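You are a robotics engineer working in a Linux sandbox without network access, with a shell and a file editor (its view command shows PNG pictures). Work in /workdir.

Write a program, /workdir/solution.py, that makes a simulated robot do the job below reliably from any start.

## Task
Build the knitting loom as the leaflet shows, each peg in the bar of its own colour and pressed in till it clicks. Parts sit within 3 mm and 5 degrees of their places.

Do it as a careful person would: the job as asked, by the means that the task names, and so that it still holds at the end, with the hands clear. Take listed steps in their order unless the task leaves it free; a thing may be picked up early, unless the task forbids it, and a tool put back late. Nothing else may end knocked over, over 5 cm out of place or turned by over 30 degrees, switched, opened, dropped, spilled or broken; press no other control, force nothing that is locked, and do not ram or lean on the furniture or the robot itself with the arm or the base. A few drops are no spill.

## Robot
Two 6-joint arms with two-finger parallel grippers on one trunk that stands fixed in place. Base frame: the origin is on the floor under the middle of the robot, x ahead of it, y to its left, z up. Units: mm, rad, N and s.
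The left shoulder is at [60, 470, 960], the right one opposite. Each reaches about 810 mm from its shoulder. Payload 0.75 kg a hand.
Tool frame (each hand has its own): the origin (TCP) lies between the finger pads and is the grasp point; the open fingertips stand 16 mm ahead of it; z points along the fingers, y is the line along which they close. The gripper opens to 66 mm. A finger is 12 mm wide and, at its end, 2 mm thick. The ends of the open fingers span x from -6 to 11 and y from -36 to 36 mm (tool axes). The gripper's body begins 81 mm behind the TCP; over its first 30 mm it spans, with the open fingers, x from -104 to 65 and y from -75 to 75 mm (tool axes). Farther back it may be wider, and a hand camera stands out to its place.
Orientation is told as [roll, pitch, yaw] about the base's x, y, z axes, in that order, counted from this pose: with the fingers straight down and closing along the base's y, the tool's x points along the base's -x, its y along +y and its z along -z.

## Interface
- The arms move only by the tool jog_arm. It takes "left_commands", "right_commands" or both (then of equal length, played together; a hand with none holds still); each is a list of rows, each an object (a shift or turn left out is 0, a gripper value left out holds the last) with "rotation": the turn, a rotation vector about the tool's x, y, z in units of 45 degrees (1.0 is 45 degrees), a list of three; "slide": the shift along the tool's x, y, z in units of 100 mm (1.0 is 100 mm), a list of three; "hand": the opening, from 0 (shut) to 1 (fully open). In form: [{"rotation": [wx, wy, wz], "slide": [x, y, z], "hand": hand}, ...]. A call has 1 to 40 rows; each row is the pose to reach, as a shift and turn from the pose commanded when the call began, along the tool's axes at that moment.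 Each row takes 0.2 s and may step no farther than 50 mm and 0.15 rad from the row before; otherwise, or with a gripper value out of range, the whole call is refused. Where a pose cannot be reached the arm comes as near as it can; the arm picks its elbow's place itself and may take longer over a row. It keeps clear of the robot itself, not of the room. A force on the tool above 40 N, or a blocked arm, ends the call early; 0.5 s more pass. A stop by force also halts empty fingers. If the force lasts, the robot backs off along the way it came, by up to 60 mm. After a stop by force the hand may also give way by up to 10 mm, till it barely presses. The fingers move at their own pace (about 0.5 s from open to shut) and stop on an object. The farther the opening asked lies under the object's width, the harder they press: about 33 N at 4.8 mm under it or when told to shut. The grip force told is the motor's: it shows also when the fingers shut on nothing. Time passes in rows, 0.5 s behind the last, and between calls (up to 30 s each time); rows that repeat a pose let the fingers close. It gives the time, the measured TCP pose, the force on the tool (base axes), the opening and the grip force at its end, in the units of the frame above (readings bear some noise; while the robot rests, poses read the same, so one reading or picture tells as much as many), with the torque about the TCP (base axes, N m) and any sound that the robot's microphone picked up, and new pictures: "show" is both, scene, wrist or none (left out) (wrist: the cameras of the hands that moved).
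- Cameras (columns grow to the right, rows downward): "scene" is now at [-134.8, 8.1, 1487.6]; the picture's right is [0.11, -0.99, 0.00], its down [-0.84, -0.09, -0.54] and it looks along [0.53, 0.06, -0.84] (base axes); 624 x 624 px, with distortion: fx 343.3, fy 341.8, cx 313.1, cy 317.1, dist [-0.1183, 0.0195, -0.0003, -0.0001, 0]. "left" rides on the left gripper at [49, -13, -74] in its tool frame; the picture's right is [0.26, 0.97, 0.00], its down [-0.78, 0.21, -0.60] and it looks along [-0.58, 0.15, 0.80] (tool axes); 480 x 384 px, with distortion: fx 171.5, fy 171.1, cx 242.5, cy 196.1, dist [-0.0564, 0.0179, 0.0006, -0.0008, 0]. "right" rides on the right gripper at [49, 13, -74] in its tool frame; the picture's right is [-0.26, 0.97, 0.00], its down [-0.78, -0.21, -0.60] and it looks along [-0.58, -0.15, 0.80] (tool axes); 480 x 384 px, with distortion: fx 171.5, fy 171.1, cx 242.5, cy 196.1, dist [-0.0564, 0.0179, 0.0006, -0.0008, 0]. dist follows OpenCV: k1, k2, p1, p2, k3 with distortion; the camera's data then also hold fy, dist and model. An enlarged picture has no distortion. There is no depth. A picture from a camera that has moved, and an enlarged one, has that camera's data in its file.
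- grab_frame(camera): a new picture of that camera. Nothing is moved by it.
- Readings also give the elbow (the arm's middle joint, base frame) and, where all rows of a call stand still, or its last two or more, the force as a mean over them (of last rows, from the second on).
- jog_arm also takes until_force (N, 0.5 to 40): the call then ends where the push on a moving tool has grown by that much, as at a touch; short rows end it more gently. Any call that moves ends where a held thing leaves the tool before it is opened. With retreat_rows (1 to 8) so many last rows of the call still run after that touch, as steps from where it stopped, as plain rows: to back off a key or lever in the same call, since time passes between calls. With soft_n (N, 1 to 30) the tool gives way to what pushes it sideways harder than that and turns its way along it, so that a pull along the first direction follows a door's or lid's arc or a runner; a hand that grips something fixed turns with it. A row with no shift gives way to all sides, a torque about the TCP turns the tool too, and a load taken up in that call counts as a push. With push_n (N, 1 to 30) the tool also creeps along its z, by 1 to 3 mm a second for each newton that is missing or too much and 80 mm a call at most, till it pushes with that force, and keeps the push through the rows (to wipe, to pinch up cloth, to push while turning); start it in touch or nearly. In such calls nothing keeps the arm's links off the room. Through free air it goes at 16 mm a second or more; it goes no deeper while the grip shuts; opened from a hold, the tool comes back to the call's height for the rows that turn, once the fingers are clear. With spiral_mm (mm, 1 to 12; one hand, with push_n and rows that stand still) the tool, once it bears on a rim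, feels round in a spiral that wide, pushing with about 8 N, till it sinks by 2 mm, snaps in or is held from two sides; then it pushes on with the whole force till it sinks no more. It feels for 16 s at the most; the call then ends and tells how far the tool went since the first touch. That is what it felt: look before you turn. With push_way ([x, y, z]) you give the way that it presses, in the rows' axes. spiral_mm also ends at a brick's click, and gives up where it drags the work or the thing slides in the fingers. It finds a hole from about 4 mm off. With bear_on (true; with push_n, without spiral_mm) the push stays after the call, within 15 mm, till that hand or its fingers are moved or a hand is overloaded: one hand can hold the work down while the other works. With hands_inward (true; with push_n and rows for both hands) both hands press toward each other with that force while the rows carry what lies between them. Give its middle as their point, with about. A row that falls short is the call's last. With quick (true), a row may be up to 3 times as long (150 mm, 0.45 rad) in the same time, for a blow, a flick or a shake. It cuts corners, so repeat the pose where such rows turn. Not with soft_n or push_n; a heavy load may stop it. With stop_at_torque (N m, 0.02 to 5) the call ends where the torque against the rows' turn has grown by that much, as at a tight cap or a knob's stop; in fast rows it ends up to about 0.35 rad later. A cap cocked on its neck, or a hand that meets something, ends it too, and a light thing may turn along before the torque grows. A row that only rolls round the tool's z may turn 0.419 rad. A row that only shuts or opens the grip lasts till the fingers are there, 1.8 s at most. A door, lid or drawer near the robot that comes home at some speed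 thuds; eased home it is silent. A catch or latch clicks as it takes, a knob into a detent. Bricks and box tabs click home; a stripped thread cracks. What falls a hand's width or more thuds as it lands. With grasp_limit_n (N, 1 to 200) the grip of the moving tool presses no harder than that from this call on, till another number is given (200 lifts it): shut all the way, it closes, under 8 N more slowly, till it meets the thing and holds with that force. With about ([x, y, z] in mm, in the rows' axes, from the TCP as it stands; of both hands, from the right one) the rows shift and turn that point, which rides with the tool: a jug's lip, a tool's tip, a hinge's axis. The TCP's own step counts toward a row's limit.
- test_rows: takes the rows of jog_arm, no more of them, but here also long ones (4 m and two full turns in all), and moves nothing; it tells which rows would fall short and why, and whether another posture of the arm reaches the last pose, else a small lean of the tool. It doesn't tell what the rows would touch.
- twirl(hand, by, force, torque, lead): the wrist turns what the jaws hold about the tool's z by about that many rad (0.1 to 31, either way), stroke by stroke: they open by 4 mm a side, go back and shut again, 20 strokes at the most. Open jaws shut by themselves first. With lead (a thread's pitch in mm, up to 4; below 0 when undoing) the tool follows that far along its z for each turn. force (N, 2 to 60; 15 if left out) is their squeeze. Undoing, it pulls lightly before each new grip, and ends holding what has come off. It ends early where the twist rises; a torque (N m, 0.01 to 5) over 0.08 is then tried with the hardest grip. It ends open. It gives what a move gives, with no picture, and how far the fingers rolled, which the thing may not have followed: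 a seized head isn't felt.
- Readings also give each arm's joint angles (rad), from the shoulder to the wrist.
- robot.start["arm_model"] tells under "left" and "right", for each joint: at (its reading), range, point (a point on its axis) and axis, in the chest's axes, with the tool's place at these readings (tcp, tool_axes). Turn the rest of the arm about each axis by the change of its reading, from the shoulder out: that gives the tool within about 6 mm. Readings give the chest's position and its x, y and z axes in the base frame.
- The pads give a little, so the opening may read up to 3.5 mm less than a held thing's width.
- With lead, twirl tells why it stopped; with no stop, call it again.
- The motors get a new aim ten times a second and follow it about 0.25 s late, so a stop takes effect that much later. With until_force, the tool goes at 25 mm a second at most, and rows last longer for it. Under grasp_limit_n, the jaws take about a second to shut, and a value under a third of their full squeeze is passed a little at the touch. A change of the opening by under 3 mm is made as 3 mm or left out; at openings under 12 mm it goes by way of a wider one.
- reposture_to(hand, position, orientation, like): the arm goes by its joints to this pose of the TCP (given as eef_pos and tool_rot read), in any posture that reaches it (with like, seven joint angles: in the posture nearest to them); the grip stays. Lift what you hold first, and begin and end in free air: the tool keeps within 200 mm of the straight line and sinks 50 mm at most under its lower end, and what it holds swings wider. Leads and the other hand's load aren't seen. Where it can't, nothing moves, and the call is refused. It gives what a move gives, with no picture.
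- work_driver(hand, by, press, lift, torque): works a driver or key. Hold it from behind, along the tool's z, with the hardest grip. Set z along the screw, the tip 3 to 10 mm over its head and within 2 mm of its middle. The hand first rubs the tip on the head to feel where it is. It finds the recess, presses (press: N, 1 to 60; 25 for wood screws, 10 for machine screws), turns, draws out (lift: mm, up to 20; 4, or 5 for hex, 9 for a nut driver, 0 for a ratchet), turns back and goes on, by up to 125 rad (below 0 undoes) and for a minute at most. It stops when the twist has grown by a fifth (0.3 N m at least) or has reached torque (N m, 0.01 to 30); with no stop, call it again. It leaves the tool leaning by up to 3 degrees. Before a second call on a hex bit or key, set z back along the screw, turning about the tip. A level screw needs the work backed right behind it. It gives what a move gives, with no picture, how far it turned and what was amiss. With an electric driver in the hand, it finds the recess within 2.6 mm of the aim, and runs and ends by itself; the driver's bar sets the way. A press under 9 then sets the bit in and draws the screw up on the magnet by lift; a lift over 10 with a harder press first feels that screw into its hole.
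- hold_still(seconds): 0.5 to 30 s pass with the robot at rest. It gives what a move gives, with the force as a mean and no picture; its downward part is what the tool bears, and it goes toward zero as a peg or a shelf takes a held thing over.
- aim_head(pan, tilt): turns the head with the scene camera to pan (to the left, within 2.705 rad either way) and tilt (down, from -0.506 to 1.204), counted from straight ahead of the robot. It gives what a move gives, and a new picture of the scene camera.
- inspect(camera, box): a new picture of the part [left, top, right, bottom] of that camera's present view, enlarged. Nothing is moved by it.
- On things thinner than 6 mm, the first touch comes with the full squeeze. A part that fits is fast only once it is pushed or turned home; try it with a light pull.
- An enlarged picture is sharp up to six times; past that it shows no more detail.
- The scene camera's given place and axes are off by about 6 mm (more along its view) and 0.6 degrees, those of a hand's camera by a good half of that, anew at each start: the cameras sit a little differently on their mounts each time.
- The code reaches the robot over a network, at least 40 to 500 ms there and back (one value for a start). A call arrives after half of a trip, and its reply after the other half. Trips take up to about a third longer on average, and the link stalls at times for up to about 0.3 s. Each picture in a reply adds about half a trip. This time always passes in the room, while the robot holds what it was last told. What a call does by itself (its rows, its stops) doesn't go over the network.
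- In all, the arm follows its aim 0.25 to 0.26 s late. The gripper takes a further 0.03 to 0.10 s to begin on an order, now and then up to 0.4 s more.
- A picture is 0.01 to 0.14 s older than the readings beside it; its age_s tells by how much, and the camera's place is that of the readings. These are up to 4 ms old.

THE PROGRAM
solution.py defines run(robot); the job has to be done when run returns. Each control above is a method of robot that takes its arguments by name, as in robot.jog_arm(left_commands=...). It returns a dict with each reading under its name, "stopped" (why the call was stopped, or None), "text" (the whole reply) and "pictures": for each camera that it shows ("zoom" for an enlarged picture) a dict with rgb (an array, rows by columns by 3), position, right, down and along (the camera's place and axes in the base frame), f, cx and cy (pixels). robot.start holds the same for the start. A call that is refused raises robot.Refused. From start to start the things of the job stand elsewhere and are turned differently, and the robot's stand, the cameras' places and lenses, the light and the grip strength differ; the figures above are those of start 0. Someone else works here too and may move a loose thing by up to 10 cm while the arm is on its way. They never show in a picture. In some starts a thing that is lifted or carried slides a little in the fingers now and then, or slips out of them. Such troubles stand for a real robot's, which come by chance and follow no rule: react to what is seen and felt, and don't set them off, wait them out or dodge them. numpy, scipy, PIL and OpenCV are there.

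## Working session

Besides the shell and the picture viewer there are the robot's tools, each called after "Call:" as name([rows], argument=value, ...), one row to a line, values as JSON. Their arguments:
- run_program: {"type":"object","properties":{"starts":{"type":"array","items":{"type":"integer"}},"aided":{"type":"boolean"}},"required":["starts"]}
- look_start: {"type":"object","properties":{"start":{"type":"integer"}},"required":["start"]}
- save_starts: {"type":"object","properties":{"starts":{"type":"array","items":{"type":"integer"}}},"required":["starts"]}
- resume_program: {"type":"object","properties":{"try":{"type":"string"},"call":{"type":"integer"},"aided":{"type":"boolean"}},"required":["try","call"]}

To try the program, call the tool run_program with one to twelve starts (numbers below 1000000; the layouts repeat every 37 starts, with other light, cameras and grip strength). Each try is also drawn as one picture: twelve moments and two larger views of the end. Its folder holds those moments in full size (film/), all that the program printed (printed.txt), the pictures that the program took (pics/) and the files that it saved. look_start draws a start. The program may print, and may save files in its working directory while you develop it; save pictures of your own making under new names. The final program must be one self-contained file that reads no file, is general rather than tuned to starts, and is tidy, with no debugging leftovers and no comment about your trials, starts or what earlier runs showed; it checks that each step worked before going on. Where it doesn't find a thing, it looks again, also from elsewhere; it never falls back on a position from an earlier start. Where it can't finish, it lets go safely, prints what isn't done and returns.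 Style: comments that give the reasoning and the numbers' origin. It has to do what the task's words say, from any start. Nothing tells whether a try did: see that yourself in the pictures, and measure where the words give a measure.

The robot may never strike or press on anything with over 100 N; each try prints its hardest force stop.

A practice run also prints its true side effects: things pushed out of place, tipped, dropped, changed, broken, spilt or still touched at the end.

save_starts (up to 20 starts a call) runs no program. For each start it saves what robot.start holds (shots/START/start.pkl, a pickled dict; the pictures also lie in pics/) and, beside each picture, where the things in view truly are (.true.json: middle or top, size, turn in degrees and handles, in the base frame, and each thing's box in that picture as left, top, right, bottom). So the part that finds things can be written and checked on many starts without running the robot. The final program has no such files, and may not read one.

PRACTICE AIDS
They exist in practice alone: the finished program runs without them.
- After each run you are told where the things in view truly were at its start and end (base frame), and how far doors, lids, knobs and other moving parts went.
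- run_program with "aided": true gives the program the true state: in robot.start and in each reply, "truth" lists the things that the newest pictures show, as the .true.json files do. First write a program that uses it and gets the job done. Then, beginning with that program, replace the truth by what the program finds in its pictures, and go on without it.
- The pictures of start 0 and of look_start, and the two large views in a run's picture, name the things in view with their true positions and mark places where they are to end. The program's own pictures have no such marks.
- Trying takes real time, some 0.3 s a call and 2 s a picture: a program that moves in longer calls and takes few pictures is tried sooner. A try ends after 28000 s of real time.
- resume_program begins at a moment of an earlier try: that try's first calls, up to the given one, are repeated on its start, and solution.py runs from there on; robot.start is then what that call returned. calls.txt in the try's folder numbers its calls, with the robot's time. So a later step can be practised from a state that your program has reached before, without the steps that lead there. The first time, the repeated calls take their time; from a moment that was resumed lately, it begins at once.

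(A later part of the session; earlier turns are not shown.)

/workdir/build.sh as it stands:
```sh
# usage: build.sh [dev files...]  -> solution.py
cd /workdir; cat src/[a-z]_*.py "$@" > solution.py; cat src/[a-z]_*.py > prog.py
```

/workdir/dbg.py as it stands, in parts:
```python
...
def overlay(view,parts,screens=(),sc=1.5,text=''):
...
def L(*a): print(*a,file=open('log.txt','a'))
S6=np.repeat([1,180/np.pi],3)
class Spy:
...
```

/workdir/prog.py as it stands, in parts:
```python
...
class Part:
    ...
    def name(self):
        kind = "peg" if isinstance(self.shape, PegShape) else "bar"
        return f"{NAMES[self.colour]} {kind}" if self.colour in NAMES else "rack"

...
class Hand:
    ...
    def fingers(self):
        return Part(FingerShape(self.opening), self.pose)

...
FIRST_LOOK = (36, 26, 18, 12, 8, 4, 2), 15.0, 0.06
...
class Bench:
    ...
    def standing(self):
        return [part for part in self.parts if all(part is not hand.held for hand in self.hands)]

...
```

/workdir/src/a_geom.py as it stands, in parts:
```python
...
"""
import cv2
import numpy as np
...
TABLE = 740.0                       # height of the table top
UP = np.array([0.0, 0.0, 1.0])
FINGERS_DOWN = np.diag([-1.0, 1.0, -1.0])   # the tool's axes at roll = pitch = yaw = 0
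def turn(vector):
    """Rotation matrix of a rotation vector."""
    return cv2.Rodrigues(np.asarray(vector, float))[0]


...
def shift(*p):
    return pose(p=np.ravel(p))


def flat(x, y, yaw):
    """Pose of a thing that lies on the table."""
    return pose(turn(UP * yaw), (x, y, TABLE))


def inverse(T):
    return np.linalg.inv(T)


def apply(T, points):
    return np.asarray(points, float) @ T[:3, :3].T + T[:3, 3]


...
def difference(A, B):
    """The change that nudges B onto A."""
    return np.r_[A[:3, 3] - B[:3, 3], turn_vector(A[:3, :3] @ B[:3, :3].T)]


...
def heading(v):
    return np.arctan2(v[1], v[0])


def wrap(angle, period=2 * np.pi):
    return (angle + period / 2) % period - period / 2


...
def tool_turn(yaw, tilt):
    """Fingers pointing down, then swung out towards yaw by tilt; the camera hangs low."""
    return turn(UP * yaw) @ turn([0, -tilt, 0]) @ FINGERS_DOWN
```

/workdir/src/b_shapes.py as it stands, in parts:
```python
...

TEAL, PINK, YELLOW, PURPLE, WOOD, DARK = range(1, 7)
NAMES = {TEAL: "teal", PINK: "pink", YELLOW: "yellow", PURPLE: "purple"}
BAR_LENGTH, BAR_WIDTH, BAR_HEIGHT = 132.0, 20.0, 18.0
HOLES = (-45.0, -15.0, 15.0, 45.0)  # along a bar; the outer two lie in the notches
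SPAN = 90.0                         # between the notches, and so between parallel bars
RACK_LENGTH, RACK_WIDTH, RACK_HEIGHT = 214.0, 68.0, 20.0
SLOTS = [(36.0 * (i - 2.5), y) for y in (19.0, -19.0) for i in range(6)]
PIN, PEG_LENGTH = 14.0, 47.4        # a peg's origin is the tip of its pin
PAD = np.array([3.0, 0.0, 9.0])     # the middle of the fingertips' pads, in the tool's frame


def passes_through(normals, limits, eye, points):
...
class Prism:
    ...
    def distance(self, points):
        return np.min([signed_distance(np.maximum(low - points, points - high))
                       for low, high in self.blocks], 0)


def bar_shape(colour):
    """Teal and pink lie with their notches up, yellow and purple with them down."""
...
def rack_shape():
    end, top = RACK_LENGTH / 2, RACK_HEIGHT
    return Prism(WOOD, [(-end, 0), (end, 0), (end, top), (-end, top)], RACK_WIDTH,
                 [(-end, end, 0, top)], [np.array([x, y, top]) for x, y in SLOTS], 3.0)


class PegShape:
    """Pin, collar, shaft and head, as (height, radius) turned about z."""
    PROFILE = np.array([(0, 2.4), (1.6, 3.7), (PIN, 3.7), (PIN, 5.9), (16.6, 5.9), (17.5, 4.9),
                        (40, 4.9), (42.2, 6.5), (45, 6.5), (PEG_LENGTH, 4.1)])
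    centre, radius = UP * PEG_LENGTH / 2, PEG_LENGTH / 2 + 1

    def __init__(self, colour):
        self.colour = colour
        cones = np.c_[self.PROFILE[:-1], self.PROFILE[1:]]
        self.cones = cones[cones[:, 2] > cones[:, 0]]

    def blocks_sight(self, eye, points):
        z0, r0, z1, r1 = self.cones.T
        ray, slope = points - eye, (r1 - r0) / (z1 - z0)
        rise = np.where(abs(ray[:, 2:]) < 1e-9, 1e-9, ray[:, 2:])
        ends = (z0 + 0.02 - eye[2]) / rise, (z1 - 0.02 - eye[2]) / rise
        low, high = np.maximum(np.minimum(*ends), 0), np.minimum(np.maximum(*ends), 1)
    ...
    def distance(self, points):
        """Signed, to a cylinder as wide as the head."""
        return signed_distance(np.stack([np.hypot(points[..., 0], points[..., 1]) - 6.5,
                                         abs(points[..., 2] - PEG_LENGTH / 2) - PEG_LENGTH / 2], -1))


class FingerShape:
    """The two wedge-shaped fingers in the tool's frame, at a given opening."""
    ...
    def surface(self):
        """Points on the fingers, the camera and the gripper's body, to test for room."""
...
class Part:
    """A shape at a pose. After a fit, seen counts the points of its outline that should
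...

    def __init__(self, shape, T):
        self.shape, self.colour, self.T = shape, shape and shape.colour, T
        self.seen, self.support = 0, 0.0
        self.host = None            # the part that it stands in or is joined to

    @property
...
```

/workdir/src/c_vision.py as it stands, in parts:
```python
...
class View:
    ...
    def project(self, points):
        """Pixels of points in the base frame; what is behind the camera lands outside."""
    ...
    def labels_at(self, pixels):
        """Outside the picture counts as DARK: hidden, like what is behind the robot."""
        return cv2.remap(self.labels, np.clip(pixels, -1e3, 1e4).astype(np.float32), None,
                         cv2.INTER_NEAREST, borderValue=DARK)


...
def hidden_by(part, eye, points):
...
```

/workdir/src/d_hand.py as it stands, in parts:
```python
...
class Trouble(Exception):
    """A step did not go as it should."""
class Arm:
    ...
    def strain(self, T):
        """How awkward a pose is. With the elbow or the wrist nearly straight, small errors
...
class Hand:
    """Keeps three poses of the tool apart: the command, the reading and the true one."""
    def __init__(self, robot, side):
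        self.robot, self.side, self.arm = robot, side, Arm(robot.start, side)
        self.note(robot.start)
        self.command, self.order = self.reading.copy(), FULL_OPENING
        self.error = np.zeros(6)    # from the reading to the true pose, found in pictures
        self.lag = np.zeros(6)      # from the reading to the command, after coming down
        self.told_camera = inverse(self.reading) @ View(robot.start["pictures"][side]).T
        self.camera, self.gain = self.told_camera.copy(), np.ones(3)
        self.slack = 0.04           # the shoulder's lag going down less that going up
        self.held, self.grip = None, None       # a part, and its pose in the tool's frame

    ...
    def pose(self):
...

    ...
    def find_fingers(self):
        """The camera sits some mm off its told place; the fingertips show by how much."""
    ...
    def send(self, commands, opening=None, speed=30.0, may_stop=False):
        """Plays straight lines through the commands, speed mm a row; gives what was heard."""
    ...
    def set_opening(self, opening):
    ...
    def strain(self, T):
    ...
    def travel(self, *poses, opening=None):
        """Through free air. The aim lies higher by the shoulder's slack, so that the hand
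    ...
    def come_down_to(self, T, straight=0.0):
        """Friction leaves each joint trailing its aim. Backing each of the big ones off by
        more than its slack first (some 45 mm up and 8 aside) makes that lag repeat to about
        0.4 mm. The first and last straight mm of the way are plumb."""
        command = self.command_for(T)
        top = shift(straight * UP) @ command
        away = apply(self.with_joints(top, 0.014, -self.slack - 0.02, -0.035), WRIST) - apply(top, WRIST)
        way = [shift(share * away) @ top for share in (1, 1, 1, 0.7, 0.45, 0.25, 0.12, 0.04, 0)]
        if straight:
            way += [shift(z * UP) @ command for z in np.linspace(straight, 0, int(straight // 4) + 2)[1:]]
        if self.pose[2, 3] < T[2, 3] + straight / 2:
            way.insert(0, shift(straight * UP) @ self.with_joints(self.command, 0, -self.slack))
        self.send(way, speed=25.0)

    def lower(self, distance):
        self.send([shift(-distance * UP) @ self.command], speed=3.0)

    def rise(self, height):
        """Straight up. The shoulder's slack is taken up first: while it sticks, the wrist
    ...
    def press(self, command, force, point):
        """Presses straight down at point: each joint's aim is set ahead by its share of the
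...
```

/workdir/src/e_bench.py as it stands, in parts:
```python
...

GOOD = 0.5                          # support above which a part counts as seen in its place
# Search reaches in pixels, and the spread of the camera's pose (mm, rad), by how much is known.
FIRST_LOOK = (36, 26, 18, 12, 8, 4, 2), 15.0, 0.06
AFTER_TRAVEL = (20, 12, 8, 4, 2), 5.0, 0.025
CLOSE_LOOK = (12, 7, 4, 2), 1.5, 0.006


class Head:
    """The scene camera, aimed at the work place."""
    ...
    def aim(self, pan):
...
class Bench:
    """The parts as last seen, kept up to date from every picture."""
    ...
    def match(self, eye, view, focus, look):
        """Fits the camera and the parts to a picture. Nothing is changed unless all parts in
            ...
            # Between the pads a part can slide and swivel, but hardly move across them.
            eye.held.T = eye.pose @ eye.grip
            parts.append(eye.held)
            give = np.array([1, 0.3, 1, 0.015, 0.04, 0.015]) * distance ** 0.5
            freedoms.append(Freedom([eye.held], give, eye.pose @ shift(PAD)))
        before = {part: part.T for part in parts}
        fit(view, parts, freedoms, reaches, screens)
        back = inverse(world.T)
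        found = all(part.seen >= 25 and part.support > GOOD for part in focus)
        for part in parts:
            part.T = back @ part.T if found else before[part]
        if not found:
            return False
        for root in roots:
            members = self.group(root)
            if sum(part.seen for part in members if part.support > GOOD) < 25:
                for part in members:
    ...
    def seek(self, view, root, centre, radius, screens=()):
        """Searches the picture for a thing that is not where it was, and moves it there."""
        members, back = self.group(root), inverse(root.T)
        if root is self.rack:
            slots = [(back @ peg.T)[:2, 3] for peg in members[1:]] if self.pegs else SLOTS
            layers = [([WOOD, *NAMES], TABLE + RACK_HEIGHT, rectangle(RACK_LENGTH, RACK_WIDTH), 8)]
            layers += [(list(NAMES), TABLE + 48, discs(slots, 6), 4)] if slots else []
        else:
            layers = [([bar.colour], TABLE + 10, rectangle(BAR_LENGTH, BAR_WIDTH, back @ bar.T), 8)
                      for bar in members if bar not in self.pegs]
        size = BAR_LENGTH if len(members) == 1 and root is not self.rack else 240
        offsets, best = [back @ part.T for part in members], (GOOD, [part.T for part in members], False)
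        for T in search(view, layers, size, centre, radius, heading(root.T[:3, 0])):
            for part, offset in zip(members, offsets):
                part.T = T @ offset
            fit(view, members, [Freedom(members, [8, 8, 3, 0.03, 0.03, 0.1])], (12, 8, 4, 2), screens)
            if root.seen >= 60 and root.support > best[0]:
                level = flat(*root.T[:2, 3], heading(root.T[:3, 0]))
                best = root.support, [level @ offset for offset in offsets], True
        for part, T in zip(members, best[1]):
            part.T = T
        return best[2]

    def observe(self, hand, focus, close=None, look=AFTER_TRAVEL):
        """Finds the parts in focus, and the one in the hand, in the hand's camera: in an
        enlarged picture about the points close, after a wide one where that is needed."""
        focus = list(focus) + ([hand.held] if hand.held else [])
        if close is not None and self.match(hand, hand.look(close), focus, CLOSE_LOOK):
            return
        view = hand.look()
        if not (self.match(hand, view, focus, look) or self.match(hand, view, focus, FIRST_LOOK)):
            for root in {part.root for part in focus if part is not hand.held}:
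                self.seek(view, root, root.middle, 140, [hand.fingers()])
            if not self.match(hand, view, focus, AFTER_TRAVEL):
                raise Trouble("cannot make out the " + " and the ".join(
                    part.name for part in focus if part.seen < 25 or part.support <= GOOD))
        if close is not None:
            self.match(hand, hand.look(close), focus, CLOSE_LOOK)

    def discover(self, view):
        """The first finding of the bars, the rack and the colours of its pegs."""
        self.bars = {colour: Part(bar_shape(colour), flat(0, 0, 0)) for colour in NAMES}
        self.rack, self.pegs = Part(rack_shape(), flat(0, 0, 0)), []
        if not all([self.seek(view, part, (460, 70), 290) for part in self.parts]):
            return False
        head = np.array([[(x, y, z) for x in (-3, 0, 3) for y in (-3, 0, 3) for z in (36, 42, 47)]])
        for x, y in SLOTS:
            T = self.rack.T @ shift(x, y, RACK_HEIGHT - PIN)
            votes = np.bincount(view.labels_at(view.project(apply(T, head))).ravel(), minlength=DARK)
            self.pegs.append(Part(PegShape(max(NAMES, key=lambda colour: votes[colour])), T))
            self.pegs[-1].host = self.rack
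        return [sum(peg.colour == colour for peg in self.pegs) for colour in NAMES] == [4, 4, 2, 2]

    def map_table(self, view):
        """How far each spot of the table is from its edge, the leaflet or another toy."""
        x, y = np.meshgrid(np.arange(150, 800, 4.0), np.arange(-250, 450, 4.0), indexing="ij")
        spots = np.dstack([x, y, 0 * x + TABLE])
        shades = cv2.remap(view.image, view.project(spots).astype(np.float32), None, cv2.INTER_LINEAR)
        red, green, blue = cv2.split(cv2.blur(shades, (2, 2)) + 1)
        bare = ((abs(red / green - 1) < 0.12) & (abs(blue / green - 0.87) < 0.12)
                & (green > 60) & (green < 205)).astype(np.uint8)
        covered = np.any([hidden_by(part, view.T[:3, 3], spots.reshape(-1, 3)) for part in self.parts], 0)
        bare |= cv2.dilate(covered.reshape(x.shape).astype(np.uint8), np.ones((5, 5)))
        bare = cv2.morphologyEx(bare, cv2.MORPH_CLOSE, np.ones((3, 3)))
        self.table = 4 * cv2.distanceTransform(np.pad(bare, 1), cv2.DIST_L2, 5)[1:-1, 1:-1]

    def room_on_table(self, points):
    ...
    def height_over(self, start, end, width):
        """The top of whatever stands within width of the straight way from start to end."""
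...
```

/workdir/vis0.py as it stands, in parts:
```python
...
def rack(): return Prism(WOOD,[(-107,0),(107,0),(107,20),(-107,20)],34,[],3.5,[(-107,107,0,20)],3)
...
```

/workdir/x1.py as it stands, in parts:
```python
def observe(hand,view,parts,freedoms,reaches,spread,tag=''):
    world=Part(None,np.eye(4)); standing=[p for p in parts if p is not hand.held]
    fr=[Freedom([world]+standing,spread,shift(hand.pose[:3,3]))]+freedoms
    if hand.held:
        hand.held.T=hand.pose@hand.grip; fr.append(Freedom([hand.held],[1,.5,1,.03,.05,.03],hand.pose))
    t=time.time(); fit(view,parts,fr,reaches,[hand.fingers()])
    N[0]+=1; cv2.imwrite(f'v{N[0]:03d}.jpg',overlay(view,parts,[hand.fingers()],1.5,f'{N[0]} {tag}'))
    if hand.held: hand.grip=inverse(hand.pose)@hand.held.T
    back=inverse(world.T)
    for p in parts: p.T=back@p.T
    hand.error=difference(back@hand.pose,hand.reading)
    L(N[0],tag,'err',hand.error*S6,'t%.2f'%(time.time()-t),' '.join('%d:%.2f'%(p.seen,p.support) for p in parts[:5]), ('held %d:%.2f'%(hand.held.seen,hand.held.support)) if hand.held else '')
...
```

```bash
cd /workdir; python3 - <<'E'
import re
s=open('src/e_bench.py').read()
old=s[s.index('    def discover(self, view):'):s.index('    def map_table')]
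new='''    def discover(self, view):
        """The first finding of the bars, the rack and the colours of its pegs."""
        self.bars = {colour: Part(bar_shape(colour), flat(0, 0, 0)) for colour in NAMES}
        self.rack = Part(rack_shape(), flat(0, 0, 0))
        self.pegs = [Part(PegShape(), self.rack.T @ slot, self.rack) for slot in SLOTS]
        if not all(self.seek(view, part, *WORK_PLACE) for part in self.parts if not part.host):
            return False
        head = np.array([[(x, y, z) for x in (-3, 0, 3) for y in (-3, 0, 3) for z in (36, 42, 47)]])
        for peg in self.pegs:
            labels = view.labels_at(view.project(apply(peg.T, head)))
            peg.colour = max(NAMES, key=lambda colour: (labels == colour).sum())
        return [sum(peg.colour == colour for peg in self.pegs) for colour in NAMES] == [4, 4, 2, 2]

'''
s=s.replace(old,new)
s=s.replace("slots = [(back @ peg.T)[:2, 3] for peg in members[1:]] if self.pegs else SLOTS","slots = [(back @ peg.T)[:2, 3] for peg in members[1:]]")
s=s.replace("""        self.table = 4 * cv2.distanceTransform(np.pad(bare, 1), cv2.DIST_L2, 5)[1:-1, 1:-1]
""","""        patches = cv2.connectedComponents(bare, connectivity=4)[1]
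        bare = (patches == np.bincount(patches[bare > 0]).argmax()).astype(np.uint8)
        self.table = 4 * cv2.distanceTransform(np.pad(bare, 1), cv2.DIST_L2, 5)[1:-1, 1:-1]
""")
s=s.replace("CLOSE_LOOK = (12, 7, 4, 2), 1.5, 0.006\n","CLOSE_LOOK = (12, 7, 4, 2), 1.5, 0.006\nWORK_PLACE = (460, 70), 290         # middle and radius of what the two arms reach of the table\n")
s=s.replace("found = all(part.seen >= 25 and part.support > GOOD for part in focus)","found = all(part.shows for part in focus)")
s=s.replace("part.name for part in focus if part.seen < 25 or part.support <= GOOD))","part.name for part in focus if not part.shows))")
s=s.replace("GOOD = 0.5                          # support above which a part counts as seen in its place\n","")
open('src/e_bench.py','w').write(s)

s=open('src/b_shapes.py').read()
s=s.replace("SLOTS = [(36.0 * (i - 2.5), y) for y in (19.0, -19.0) for i in range(6)]\nPIN, PEG_LENGTH = 14.0, 47.4        # a peg's origin is the tip of its pin\n",
"PIN, PEG_LENGTH = 14.0, 47.4        # a peg's origin is the tip of its pin\nSLOTS = [shift(36.0 * (i - 2.5), y, RACK_HEIGHT - PIN) for y in (19.0, -19.0) for i in range(6)]\n")
s=s.replace("[np.array([x, y, top]) for x, y in SLOTS], 3.0)","[apply(slot, PIN * UP) for slot in SLOTS], 3.0)")
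s=s.replace('''    centre, radius = UP * PEG_LENGTH / 2, PEG_LENGTH / 2 + 1

    def __init__(self, colour):
        self.colour = colour
''','''    colour, centre, radius = UNKNOWN, UP * PEG_LENGTH / 2, PEG_LENGTH / 2 + 1

    def __init__(self):
''')
s=s.replace("TEAL, PINK, YELLOW, PURPLE, WOOD, DARK = range(1, 7)","TEAL, PINK, YELLOW, PURPLE, WOOD, DARK, UNKNOWN = range(1, 8)")
s=s.replace('''    def __init__(self, shape, T):
        self.shape, self.colour, self.T = shape, shape and shape.colour, T
        self.seen, self.support = 0, 0.0
        self.host = None            # the part that it stands in or is joined to
''','''    def __init__(self, shape, T, host=None):
        self.shape, self.colour, self.T = shape, shape and shape.colour, T
        self.seen, self.support = 0, 0.0
        self.host = host            # the part that it stands in or is joined to

    @property
    def shows(self):
        return self.seen >= 20 and self.support > GOOD
''')
s=s.replace("PAD = np.array([3.0, 0.0, 9.0])     # the middle of the fingertips' pads, in the tool's frame\n","PAD = np.array([3.0, 0.0, 9.0])     # the middle of the fingertips' pads, in the tool's frame\nGOOD = 0.5                          # support above which a part counts as seen in its place\n")
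open('src/b_shapes.py','w').write(s)

s=open('src/d_hand.py').read()
s=s.replace("""        self.send(way, speed=25.0)
""","""        self.send(way, speed=25.0)
        # At a new place the lag is taken as found; at the same one it is averaged.
        share = 0.6 if np.linalg.norm(T[:3, 3] - self.last_place) < 25 else 1.0
        self.lag += share * (difference(self.command, self.reading) - self.lag)
        self.last_place = T[:3, 3]
""")
s=s.replace("""        self.lag = np.zeros(6)      # from the reading to the command, after coming down
""","""        self.lag = np.zeros(6)      # from the reading to the command, after coming down
        self.last_place = np.zeros(3)           # where that was
""")
open('src/d_hand.py','w').write(s)
E
cat > src/f_plan.py <<'E'
# ---------------------------------------------------------------- planning
# The leaflet, seen from above: teal and pink lie 90 mm apart, and with teal on the left
# (+y), yellow crosses them at the near end and purple at the far one.

HALF = SPAN / 2
PLACES = {TEAL: shift(0, HALF, 0), PINK: shift(0, -HALF, 0),
          YELLOW: pose(turn(UP * np.pi / 2), (-HALF, 0, 0)),
          PURPLE: pose(turn(UP * np.pi / 2), (HALF, 0, 0))}
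# Its panels 4 to 6, as (the peg's colour, the bar on top there, x, y).
PEG_PANELS = (
    [(colour, bar, x, y) for colour, y in ((PINK, -HALF), (TEAL, HALF))
     for bar, x in ((YELLOW, -HALF), (PURPLE, HALF))],
    [(colour, colour, x, y) for colour, y in ((PINK, -HALF), (TEAL, HALF)) for x in HOLES[1:3]],
    [(colour, colour, x, y) for colour, x in ((PURPLE, HALF), (YELLOW, -HALF)) for y in HOLES[1:3]])
HALF_TURN = pose(turn(UP * np.pi))
NOTCHES = np.array([(-HALF, 0, BAR_HEIGHT / 2), (HALF, 0, BAR_HEIGHT / 2)])
BAR_OPENING, PEG_OPENING = 32.0, 21.0       # 6 mm beside a bar, 4 beside a peg's head
FINGERS_AT_BAR = FingerShape(BAR_OPENING).surface()
FINGERS_AT_PEG = FingerShape(PEG_OPENING).surface()
# What a bar takes up of the table, with the open fingers at its middle.
FOOTPRINT = np.array([(x, y, 9) for x in np.linspace(-66, 66, 9) for y in (-10, 10)]
                     + [(x, y, 9) for x in (-8, 8) for y in (-22, 22)], float)


def crowding(room):
    """Cost of passing this close to something; the hand arrives within about 1.5 mm."""
    return (max(4.0 - room, 0) / 1.2) ** 2


def spots(bench, footprint, yaws):
    """Poses on a grid at which the footprint lies well on the bare table and clear of the
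    rack, with its points for each."""
    poses = np.array([flat(x, y, yaw) for x in range(280, 640, 12) for y in range(-80, 320, 12)
                      for yaw in yaws])
    points = np.einsum("nij,kj->nki", poses[:, :3, :3], footprint) + poses[:, None, :3, 3]
    fine = (bench.room_on_table(points).min(1) > 22) & (bench.rack.distance(points).min(1) > 22)
    if not fine.any():
        raise Trouble("no free place on the table")
    return poses[fine], points[fine]


def choose_site(bench):
    """Where to build: near the shoulder of the arm that reaches the rack, and square to it,
    as the fingers then pass between the pegs. Bars that lie there must be moved first."""
    footprint = np.vstack([apply(place, FOOTPRINT) for place in PLACES.values()])
    poses, points = spots(bench, footprint, np.arange(-4, 5) * 0.15)
    shoulder = min((hand.arm.shoulder for hand in bench.hands),
                   key=lambda at: max(np.linalg.norm(peg.middle - at) for peg in bench.pegs))
    line = (poses[:, :3, 3] - shoulder).T
    cost = (np.maximum(np.hypot(*line[:2]) - 540, 0) / 45) ** 2
    cost += (wrap(heading(poses[:, :3, 0].T) - heading(line), np.pi / 2) / 0.4) ** 2
    cost += (np.maximum(np.linalg.norm(poses[:, :2, 3] - bench.hands[0].arm.shoulder[:2], axis=1)
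                        - 500, 0) / 30) ** 2
    cost += (np.maximum(45 - bench.room_on_table(points).min(1), 0) / 25) ** 2
    for i, colour in enumerate(PLACES):
        if i:
            cost += bench.bars[colour].distance(points[:, :i * len(FOOTPRINT)]).min(1) < 12
    return poses[cost.argmin()]


def choose_aside(bench, bar, site, hand):
    """A free place close by for a bar that is in the way."""
    poses, points = spots(bench, FOOTPRINT, heading(bar.T[:3, 0]) + np.arange(-3, 4) * 0.5)
    others = [other for other in bench.bars.values() if other is not bar]
    others += [Part(bar.shape, site @ place) for place in PLACES.values()]
    room = np.min([other.distance(points).min(1) for other in others], 0)
    cost = (np.maximum(25 - room, 0) / 4) ** 2 + np.linalg.norm(poses[:, :3, 3] - bar.middle, axis=1) / 100
    cost += abs(wrap(heading(poses[:, :3, 0].T) - heading(bar.T[:3, 0])))
    cost += (np.maximum(np.linalg.norm(poses[:, :2, 3] - hand.arm.shoulder[:2], axis=1) - 520, 0) / 30) ** 2
    return poses[cost.argmin()]


def bar_grasp(way, pitch, roll, along):
    """The tool in a bar's frame, the fingertips 4 mm above the table."""
    R = turn([roll, 0, 0]) @ tool_turn(way, pitch)
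    T = pose(R, (along, 0, 0) - R @ PAD)
    return shift((4 - apply(T, FINGERS_AT_BAR)[:, 2].min()) * UP) @ T


def bar_landing(hand, bar, grasp, place):
    """A bar is the same from both ends: (cost, the half turn or none) for laying it down."""
    return min(((hand.strain(place @ flip @ grasp)
                 + (wrap(heading((place @ flip)[:3, 0]) - heading(bar.T[:3, 0])) / 1.2) ** 2, flip)
                for flip in (np.eye(4), HALF_TURN)), key=lambda option: option[0])


def choose_bar_grasp(bench, bar, place):
    """(hand, grasp). From straight above where the arm reaches; else leaning along the bar,
    which keeps the pads flat on it; only then across it."""
    best = np.inf, None, None
    for hand, way, pitch, roll, along in product(
            bench.hands, (0, np.pi), (0, 0.2, 0.4, 0.55), np.arange(-3, 4) * 0.12, (0, -15, 15)):
        cost = (pitch / 0.4) ** 2 + (roll / 0.1) ** 2 + (along / 10) ** 2
        if cost < best[0]:
            grasp = bar_grasp(way, pitch, roll, along)
            cost += hand.strain(bar.T @ grasp)
        if cost < best[0]:
            cost += min(bar_landing(hand, bar, bar_grasp(way, pitch, 0, along), place)[0], 50)
            cost += crowding(bench.room(apply(bar.T @ grasp, FINGERS_AT_BAR), [bar]) + 1)
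        if cost < best[0]:
            best = cost, hand, grasp
    if best[1] is None:
        raise Trouble(f"the {bar.name} is out of reach")
    return best[1:]


def peg_grasp(at, yaw, tilt):
    """The tool at a peg that stands with its tip at this point. The pads take the shaft
    just under the head, and the tilt lets the camera see the pin."""
    R = tool_turn(yaw, tilt)
    return pose(R, at + 35.5 * UP - R @ (4.0, 0.0, 6.0))


def choose_yaw(bench, hand, tool_at, at, peg):
    """(cost, yaw) for the pose tool_at(yaw) at a peg's place: room for the fingers, a free
    view of the place, and as nearly in the arm's own plane as that allows."""
    best, ahead = (np.inf, None), heading(at - hand.arm.shoulder)
    near = [other for other in bench.pegs if other is not peg and np.linalg.norm(other.T[:3, 3] - at) < 80]
    for off in sorted(np.arange(-10, 11) * 0.09, key=abs):
        T = tool_at(ahead + off)
        cost = (off / 0.45) ** 2 + hand.strain(T)
        if cost < best[0]:
            eye, points = (T @ hand.camera)[:3, 3], at + np.outer((15, 20, 25), UP)
            cost += 0.3 * sum(hidden_by(other, eye, points).sum() for other in near)
            cost += crowding(bench.room(apply(T, FINGERS_AT_PEG), [peg]))
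            best = min(best, (cost, ahead + off))
    return best


def choose_peg(bench, colour, hole):
    """(hand, peg, grasp) for filling a hole. The tilt taken at the rack stays at the hole."""
    best = np.inf, None, None, None
    for hand, tilt in product(bench.hands, (0.55, 0.45, 0.65, 0.35, 0.72)):
        there = ((tilt - 0.52) / 0.15) ** 2
        there += choose_yaw(bench, hand, lambda yaw: peg_grasp(hole, yaw, tilt), hole, None)[0]
        for peg in bench.pegs:
            if peg.colour == colour and peg.host is bench.rack and there < best[0]:
                at = peg.T[:3, 3]
                cost, yaw = choose_yaw(bench, hand, lambda yaw: peg_grasp(at, yaw, tilt), at, peg)
                if there + cost < best[0]:
                    best = there + cost, hand, peg, (yaw, tilt)
    if best[1] is None:
        raise Trouble(f"no {NAMES[colour]} peg within reach")
    return best[1:]


E
cat > src/g_build.py <<'E'
# ---------------------------------------------------------------- the job

def around(point, reach, low, high):
    """Corners of a box for an enlarged picture."""
    return point + np.array(list(product((-reach, reach), (-reach, reach), (low, high))))


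class Builder:
    def __init__(self, robot):
        self.bench, self.head = Bench(), Head(robot)
        self.hands = self.bench.hands = [Hand(robot, side) for side in ("left", "right")]
        self.site, self.busy, self.clicked = None, None, {}

    # ------------------------------------------------------------ moving

    def park(self, hand):
        """High and to the side: out of the head camera's view and of the other arm's way."""
        rest = pose(FINGERS_DOWN, (230, np.sign(hand.arm.shoulder[1]) * 330, 1130))
        if np.linalg.norm(hand.pose[:3, 3] - rest[:3, 3]) > 60:
            hand.travel(shift(max(900 - hand.pose[2, 3], 0) * UP) @ hand.pose, rest)

    def move_over(self, hand, goal, opening=None):
        """To above the goal, low but clear of all that stands on the way."""
        if self.busy not in (hand, None):
            self.park(self.busy)
        self.busy = hand
        start, end = hand.pose, shift(45 * UP) @ goal
        hanging = 45 if hand.held in self.bench.pegs else 25
        safe = self.bench.height_over(start[:3, 3], end[:3, 3], 90) + hanging + 12
        hand.travel(*[shift(max(safe - T[2, 3], 0) * UP) @ T for T in (start, end)], opening=opening)

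    def miss(self, hand, goal):
        """(sideways, height, angle) by which the hand, or what it holds, is off its goal."""
        points = [PAD]
        if hand.held:
            points = apply(hand.grip, [(0, 0, 0)] if hand.held in self.bench.pegs else NOTCHES)
        off = apply(hand.pose, points) - apply(goal, points)
        return (np.hypot(*off.T[:2]).max(), off[:, 2].max(),
                np.linalg.norm(difference(hand.pose, goal)[3:]))

    def settle(self, hand, goal, height, tolerance, look, straight=0.0):
        """Comes down to a height over goal() and looks, till the hand stands plumb over it."""
        for attempt in range(8):
            hand.come_down_to(shift(height * UP) @ goal(), straight)
            look()
            sideways, above, angle = self.miss(hand, goal())
            allowed = tolerance * (1 + 0.12 * attempt)
            if sideways < allowed and abs(above - height) < 2 + allowed and angle < 0.03 + allowed / 100:
                return above
        raise Trouble("the hand does not settle")

    def take(self, hand, part, width):
        hand.set_opening(0)
        if abs(hand.opening - width) > 4:
            raise Trouble(f"no grip on the {part.name}")
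        hand.held, hand.grip, part.host = part, inverse(hand.pose) @ part.T, None

    def let_go(self, hand, opening, T, host=None):
        hand.set_opening(opening)
        hand.held.T, hand.held.host, hand.held = T, host, None

    # ------------------------------------------------------------ looking round

    def survey(self):
        for hand in self.hands:
            self.park(hand)
        for pan in (0.1, -0.1, 0.3):
            self.head.aim(pan)
            view = self.head.look([(x, y, TABLE) for x in (230, 720) for y in (-170, 330)])
            if self.bench.discover(view) and self.bench.match(self.head, view, [], AFTER_TRAVEL):
                self.bench.map_table(view)
                return
        raise Trouble("cannot find the parts")

    # ------------------------------------------------------------ the bars

    def place_of(self, colour):
        """Teal sets where the loom is. The cross bars go where the notches really are."""
        bars = self.bench.bars
        if colour in (TEAL, PINK):
            return self.site @ PLACES[colour]
        ends = [min(apply(bars[under].T, NOTCHES),
                    key=lambda notch: np.linalg.norm(notch - (self.site @ PLACES[colour])[:3, 3]))
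                for under in (PINK, TEAL)]
        return flat(*np.mean(ends, 0)[:2], heading(ends[1] - ends[0]))

    def off_place(self, colour):
        there, here = (apply(T, NOTCHES) for T in (self.place_of(colour), self.bench.bars[colour].T))
        return min(np.linalg.norm(there - ends, axis=1).max() for ends in (here, here[::-1]))

    def follow_teal(self):
        teal = self.bench.bars[TEAL].T
        teal = teal if teal[:3, 0] @ self.site[:3, 0] > 0 else teal @ HALF_TURN
        self.site = teal @ inverse(PLACES[TEAL])

    def pick_bar(self, bar, place):
        hand, grasp = choose_bar_grasp(self.bench, bar, place)
        self.move_over(hand, bar.T @ grasp, BAR_OPENING)
        self.bench.observe(hand, [bar])
        look = lambda: self.bench.observe(hand, [bar], look=CLOSE_LOOK)
        hand.lower(self.settle(hand, lambda: bar.T @ grasp, 22, 2.0, look))
        look()
        self.take(hand, bar, BAR_WIDTH - 1.5)
        # The pads turn the bar square to themselves and centre it.
        R, middle = hand.grip[:3, :3], apply(hand.grip, bar.shape.centre) * (1, 0, 1)
        R = turn(np.cross(R[:, 1], (0, np.sign(R[1, 1]), 0))) @ R
        hand.grip = pose(R, middle - R @ bar.shape.centre)
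        hand.rise(45)
        self.bench.observe(hand, [])
        return hand

    def lay_bar(self, hand, place, guides, tolerance):
        """Lays the held bar at place(), which is reckoned from the guides."""
        bar = hand.held
        flip = bar_landing(hand, bar, inverse(hand.grip), place())[1]
        goal = lambda: place() @ flip @ inverse(hand.grip)
        look = lambda: self.bench.observe(hand, guides, look=CLOSE_LOOK)
        self.move_over(hand, goal())
        self.bench.observe(hand, guides)
        crossing = len(guides) > 1
        self.settle(hand, goal, 24 if crossing else 15, 2.0 if crossing else 4.0, look)
        for _ in range(4):
            # The notches begin to engage 9 mm above the table.
            above = self.settle(hand, goal, 12.5 if crossing else 3.5, tolerance, look, 10 * crossing)
            hand.lower(above + 3)
            look()
            sideways, above, _ = self.miss(hand, goal())
            if crossing and above > 1.5:
                seat = hand.command
                hand.press(seat, 6, bar.middle)
                hand.send([seat] * 2)
                look()
                sideways, above, _ = self.miss(hand, goal())
            if above < 2.5 and (crossing or sideways < 1.5 * tolerance):
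                self.let_go(hand, BAR_OPENING, flat(*bar.T[:2, 3], heading(bar.T[:3, 0])))
                hand.rise(45)
                self.bench.observe(hand, guides + [bar])
                return
            hand.rise(15)
        raise Trouble(f"the {bar.name} does not go into its place")

    def build_frame(self):
        bars = self.bench.bars
        self.site = choose_site(self.bench)
        for colour, guides in ((TEAL, []), (PINK, [TEAL]), (YELLOW, [TEAL, PINK]), (PURPLE, [TEAL, PINK])):
            footprint = apply(self.place_of(colour), FOOTPRINT)
            for other in list(PLACES)[list(PLACES).index(colour) + 1:]:
                if bars[other].distance(footprint).min() < 12:
                    aside = choose_aside(self.bench, bars[other], self.site, self.hands[0])
                    self.lay_bar(self.pick_bar(bars[other], aside), lambda: aside, [], 3.0)

            def place():
                if guides:
                    self.follow_teal()
                return self.place_of(colour)
            for _ in range(3):
                hand = self.pick_bar(bars[colour], place())
                self.lay_bar(hand, place, [bars[guide] for guide in guides], 0.7 if guides else 2.0)
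                self.follow_teal()
                if self.off_place(colour) < 1.3:
                    break
        for colour in (PINK, YELLOW, PURPLE):
            bars[colour].host = bars[TEAL]

    # ------------------------------------------------------------ the pegs

    def seat(self, hole):
        """Where the tip of a peg is when it is home in this hole."""
        self.follow_teal()
        tips = apply(self.bench.bars[hole[1]].T, [(x, 0, BAR_HEIGHT - PIN) for x in HOLES])
        return tips[np.linalg.norm(tips - apply(self.site, (*hole[2:], 0)), axis=1).argmin()]

    def pick_peg(self, hole):
        hand, peg, (yaw, tilt) = choose_peg(self.bench, hole[0], self.seat(hole))
        goal = lambda: peg_grasp(peg.T[:3, 3], yaw, tilt)
        look = lambda: self.bench.observe(hand, [peg], around(peg.T[:3, 3], 30, 14, 55))
        self.move_over(hand, goal(), PEG_OPENING)
        self.bench.observe(hand, [peg, self.bench.rack])
        hand.lower(self.settle(hand, goal, 26, 1.2, look))
        look()
        self.take(hand, peg, 8.7)
        hand.grip[1, 3] -= apply(hand.grip, 35 * UP)[1]
        hand.rise(50)
        self.bench.observe(hand, [], around(apply(hand.pose @ hand.grip, (0, 0, 0)), 15, 0, 50))
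        return hand

    def set_peg(self, hand, hole):
        peg, bar = hand.held, self.bench.bars[hole[1]]

        def tool_at(yaw):
            """The tool when the peg, as it now sits in the fingers, stands in its hole."""
            axis = hand.grip[:3, 2]
            R = tool_turn(yaw, np.arctan2(-axis[0], -axis[2]))
            R = turn(np.cross(R @ axis, UP)) @ R
            return pose(R, self.seat(hole) - R @ hand.grip[:3, 3])
        yaw = choose_yaw(self.bench, hand, tool_at, self.seat(hole), peg)[1]
        goal = lambda: tool_at(yaw)
        close = lambda: around(self.seat(hole), 28, 5, 50)
        look = lambda: self.bench.observe(hand, [bar], close())
        self.move_over(hand, shift(PIN * UP) @ goal())
        self.bench.observe(hand, [bar])
        self.settle(hand, goal, PIN + 18, 4.0, look)
        for _ in range(5):
            above = self.settle(hand, goal, PIN + 4, 0.65, look, 12)
            seat = shift(-above * UP) @ hand.command
            heard = hand.lower(above - 5)
            self.bench.match(hand, hand.look(close()), [bar], CLOSE_LOOK)
            if self.miss(hand, goal())[1] < PIN - 2:
                break
            hand.rise(15)
        else:
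            raise Trouble(f"the {peg.name} does not find its hole")
        for force in (16, 23, 30):
            if "snap" not in heard:
                heard += hand.press(seat, force, self.seat(hole))
        hand.send([seat] * 3, speed=10.0)
        self.let_go(hand, PEG_OPENING, shift(self.seat(hole)), bar)
        self.bench.observe(hand, [peg, bar], close())
        hand.rise(45)
        if "snap" in heard:
            self.clicked[hole] = peg
        else:
            raise Trouble("no click")

    def build(self):
        for hand in self.hands:
            self.park(hand)
            hand.find_fingers()
        self.survey()
        self.build_frame()
        for panel in PEG_PANELS:
            for hole in sorted(panel, key=lambda hole: -np.linalg.norm(self.seat(hole) - self.hands[1].arm.shoulder)):
                self.set_peg(self.pick_peg(hole), hole)
        for hand in self.hands:
            self.park(hand)


def run(robot):
    Builder(robot).build()
E
sed -i 's/^import cv2$/from itertools import product\n\nimport cv2/' src/a_geom.py
sed -i 's/        self.send(\[shift(-distance \* UP) @ self.command\], speed=3.0)/        return self.send([shift(-distance * UP) @ self.command], speed=3.0)/' src/d_hand.py
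python3 - <<'E'
exec(open('/workdir/src/a_geom.py').read())
R=tool_turn(0,.55); print(R.T@UP)
E
```

```text
[-0.52268723  0.         -0.85252452]
```

```bash
cd /workdir; cat > hooks.py <<'E'

N=[0]; SPY=[None]; _match=Bench.match
def match(self,eye,view,focus,look):
    t=time.time(); ok=_match(self,eye,view,focus,look); N[0]+=1
    parts=self.standing()+([eye.held] if eye.held else []); tag={FIRST_LOOK:'FIRST',AFTER_TRAVEL:'wide',CLOSE_LOOK:'close'}.get(look,'other')
    odd=[p for p in self.standing() if p.seen>=60 and p.support<GOOD and p not in focus]
    f=lambda ps:' '.join('%s %d:%.2f'%(p.name.replace(' ','')[:7]+p.name[-3:-2],p.seen,p.support) for p in ps)
    L(f' v{N[0]:03d} c{SPY[0].n}',getattr(eye,'side','head')[0],tag,'z' if view.focal[0]>200 else 'w','OK' if ok else 'NO',(eye.error*S6).round(1),f(focus),('ODD '+f(odd)) if odd and ok else '',
      ('grip %s %s'%(eye.grip[:3,3].round(1),(eye.grip[:3,2]*57.3).round(0))) if eye.held else '')
    cv2.imwrite(f'v{N[0]:03d}.jpg',overlay(view,parts,[eye.fingers()] if hasattr(eye,'side') else [],1.5 if hasattr(eye,'side') else 1,f'{N[0]} {tag} {ok}'),[1,80])
    return ok
Bench.match=match
def logged(cls,name,show=lambda a,r:''):
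    fn=getattr(cls,name) if cls else globals()[name]
    def w(*a,**k):
        if cls is Builder and name!='miss': L(f'{name} c{SPY[0].n} t{SPY[0].clock:.0f}',*[x.name if isinstance(x,Part) else x.side if isinstance(x,Hand) else x for x in a[1:] if isinstance(x,(Part,Hand,tuple))])
        t=time.time(); r=fn(*a,**k); s=show(a,r)
        if s: L('     ',name,s,'(%.1fs)'%(time.time()-t) if time.time()-t>.3 else '')
        return r
    if cls: setattr(cls,name,w)
    else: globals()[name]=w
P3=lambda T:'%.1f %.1f %.1f'%(T[0,3],T[1,3],np.degrees(heading(T[:3,0])))
for n in('survey','pick_bar','lay_bar','pick_peg','set_peg','recover','resurvey','press_home','rescue_peg','final_check'):
    if hasattr(Builder,n): logged(Builder,n)
logged(Builder,'miss',lambda a,r:'%.2f h%.1f a%.1f'%(r[0],r[1],r[2]*57.3)+' F%s w%.1f lag%s'%(a[1].force.round(0),a[1].opening,a[1].lag[:3].round(1)))
logged(Bench,'seek',lambda a,r:f'{a[2].name} {r} {P3(a[2].T)} {a[2].seen}:{a[2].support:.2f}')
logged(Hand,'find_fingers',lambda a,r:f'{r} {(a[0].camera-a[0].told_camera)[:3,3]} gain {a[0].gain}')
logged(Hand,'press',lambda a,r:f'{a[2]} {r} F{a[0].force}')
logged(None,'choose_site',lambda a,r:P3(r)); logged(None,'choose_aside',lambda a,r:P3(r))
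logged(None,'choose_bar_grasp',lambda a,r:f'{r[0].side} {r[1][:3,3]} z{r[1][:3,2]} strain {r[0].strain(a[1].T@r[1]):.1f}')
logged(None,'choose_peg',lambda a,r:f'{r[0].side} {r[1].T[:2,3]} yaw {r[2][0]:.2f} off {r[2][0]-heading(r[1].T[:3,3]-r[0].arm.shoulder):.2f} tilt {r[2][1]}')
_run=run
def run(robot):
    import traceback
    SPY[0]=Spy(robot); t=time.time()
    try: _run(SPY[0])
    except Exception: L(traceback.format_exc()); print(traceback.format_exc()[-300:])
    L('END calls',SPY[0].n,'clock',SPY[0].clock,'real %.0f'%(time.time()-t))
E
sh build.sh dbg.py hooks.py; python3 -c "exec(open('solution.py').read())" && cat > /tmp/q7.py <<'E'
exec(open('prog.py').read()); exec(open('dbg.py').read())
import sys
st=pickle.load(open('shots/0/start.pkl','rb'))
class R: start=st
for k in range(20):
    tr=json.load(open(f'shots/{k}/pics/000_scene.true.json'))['things']
    b=Bench(); b.hands=[Hand(R,s) for s in('left','right')]
    bars=[t for t in tr if t['name']=='loom bar']; rk=[t for t in tr if t['name']=='peg holder']
    if not rk or len(bars)<4: continue
    b.bars={c:Part(bar_shape(c),flat(*t['centre'][:2],np.radians(t['yaw']))) for c,t in zip(NAMES,bars)}
    t=rk[0]; b.rack=Part(rack_shape(),flat(*t['centre'][:2],np.radians(t['yaw'])+(np.pi/2 if t['size'][0]<t['size'][1] else 0)))
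    b.pegs=[Part(PegShape(),b.rack.T@s,b.rack) for s in SLOTS]
    for p,c in zip(b.pegs,np.random.default_rng(k).permutation([1]*4+[2]*4+[3,3,4,4])): p.colour=c
    x,y=np.meshgrid(np.arange(150,800,4.),np.arange(-250,450,4.),indexing='ij')
    b.table=np.maximum(0,np.minimum(np.minimum(x-250,y+135),b.bars[TEAL].T[1,3]+90-y))
    t0=time.time(); site=choose_site(b); out='%d site %.0f %.0f %.0f r%.0f'%(k,*site[:2,3],np.degrees(heading(site[:3,0])),np.linalg.norm(site[:2,3]-(60,-470)))
    for c in NAMES:
        h,g=choose_bar_grasp(b,b.bars[c],site@PLACES[c]); out+=' |%s %.0f p%.2f r%.2f s%.1f'%(h.side[0],g[0,3],g[0,2],g[1,2],h.strain(b.bars[c].T@g))
    t1=time.time()
    for c in NAMES: b.bars[c].T=site@PLACES[c]
    o2=''
    for panel in PEG_PANELS:
        for hole in sorted(panel,key=lambda h:-np.linalg.norm(apply(site,(*h[2:],0))-b.hands[1].arm.shoulder)):
            at=apply(site,(*hole[2:],4)); h,p,(yaw,tilt)=choose_peg(b,hole[0],at); r1=b.room(apply(peg_grasp(p.T[:3,3],yaw,tilt),FINGERS_AT_PEG),[p])
            c,y2=choose_yaw(b,h,lambda y:peg_grasp(at,y,tilt),at,p); r2=b.room(apply(peg_grasp(at,y2,tilt),FINGERS_AT_PEG),[p])
            o2+=' %s%.0f/%.0f/%.0f/%.0f'%(h.side[0],tilt*100,r1,r2,c); p.T=shift(at); p.host=b.bars[hole[1]]
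    print(out,'%.1f %.1f'%(t1-t0,time.time()-t1)); print('    ',o2)
E
python3 /tmp/q7.py
```

```text
12 site 352 88 -9 r630 |l 1 p0.20 r0.00 s0.0 |l 1 p0.20 r0.00 s0.7 |l -3 p0.00 r0.00 s0.0 |l 2 p-0.52 r0.00 s3.7 0.5 2.0
      l55/4/11/1 r55/4/11/2 r45/9/11/0 r45/8/11/0 l65/11/11/1 l65/4/4/2 r55/4/4/0 r55/4/2/5 r55/10/11/2 r55/11/5/1 r55/11/11/0 r55/11/4/0
18 site 352 52 -9 r598 |l 3 p0.00 r0.00 s0.0 |l 1 p0.20 r0.00 s0.0 |l -3 p0.00 r0.00 s0.0 |l 1 p-0.39 r-0.22 s3.6 0.5 2.2
      r55/5/11/2 r55/5/11/0 r45/3/11/0 r45/10/11/0 r55/4/4/1 r55/4/1/6 r55/5/6/1 r45/11/4/3 r55/4/11/0 r45/11/4/0 r45/11/11/0 r45/11/5/0
```

Call:
run_program(starts=[0], aided=true)

```text
start 0: the program ran to its end; ended at 68 s after 41 calls; force stops 0; side effects: loom yellow is still touched; picture: runs/018_start0/film.png
truly, at the start (base frame, mm): loom bar middle [474.0, 150.0, 749.0], turned -15.0 degrees; loom bar middle [476.0, 72.0, 749.0], turned -2.0 degrees; loom bar middle [304.0, 123.0, 749.0], turned 87.0 degrees; loom bar middle [624.0, 114.0, 749.0], turned 85.0 degrees; loom peg middle [442.0, -87.0, 770.0], turned 92.0 degrees; loom peg middle [550.0, -83.0, 770.0], turned 92.0 degrees; loom peg middle [405.0, -50.0, 770.0], turned 92.0 degrees; loom peg middle [513.0, -47.0, 770.0], turned 92.0 degrees; loom peg middle [477.0, -48.0, 770.0], turned 92.0 degrees; loom peg middle [585.0, -44.0, 770.0], turned 92.0 degrees; loom peg middle [514.0, -85.0, 770.0], turned 92.0 degrees; loom peg middle [586.0, -82.0, 770.0], turned 92.0 degrees; loom peg middle [441.0, -49.0, 770.0], turned 92.0 degrees; loom peg middle [478.0, -86.0, 770.0], turned 92.0 degrees; loom peg middle [549.0, -46.0, 770.0], turned 92.0 degrees; loom peg middle [406.0, -88.0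, 770.0], turned 92.0 degrees
truly, at the end (base frame, mm): loom bar middle [474.0, 150.0, 749.0], turned -15.0 degrees; loom bar middle [476.0, 72.0, 749.0], turned -2.0 degrees; loom bar middle [299.0, 185.0, 763.0], turned 87.0 degrees; loom bar middle [624.0, 114.0, 749.0], turned 85.0 degrees; loom peg middle [442.0, -87.0, 770.0], turned 92.0 degrees; loom peg middle [550.0, -83.0, 770.0], turned 92.0 degrees; loom peg middle [405.0, -50.0, 770.0], turned 92.0 degrees; loom peg middle [513.0, -47.0, 770.0], turned 92.0 degrees; loom peg middle [477.0, -48.0, 770.0], turned 92.0 degrees; loom peg middle [585.0, -44.0, 770.0], turned 92.0 degrees; loom peg middle [514.0, -85.0, 770.0], turned 92.0 degrees; loom peg middle [586.0, -82.0, 770.0], turned 92.0 degrees; loom peg middle [441.0, -49.0, 770.0], turned 92.0 degrees; loom peg middle [478.0, -86.0, 770.0], turned 92.0 degrees; loom peg middle [549.0, -46.0, 770.0], turned 92.0 degrees; loom peg middle [406.0, -88.0, 770.0], turned 92.0 degrees
^^^^^^^^^^^^^^
  File "solution.py", line 1393, in w
    t=time.time(); r=fn(*a,**k); s=show(a,r)
                     ~~^^^^^^^^
  File "solution.py", line 1247, in lay_bar
    raise Trouble(f"the {bar.name} does not go into its place")
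<run_path>.Trouble: the yellow bar does not go into its place
```

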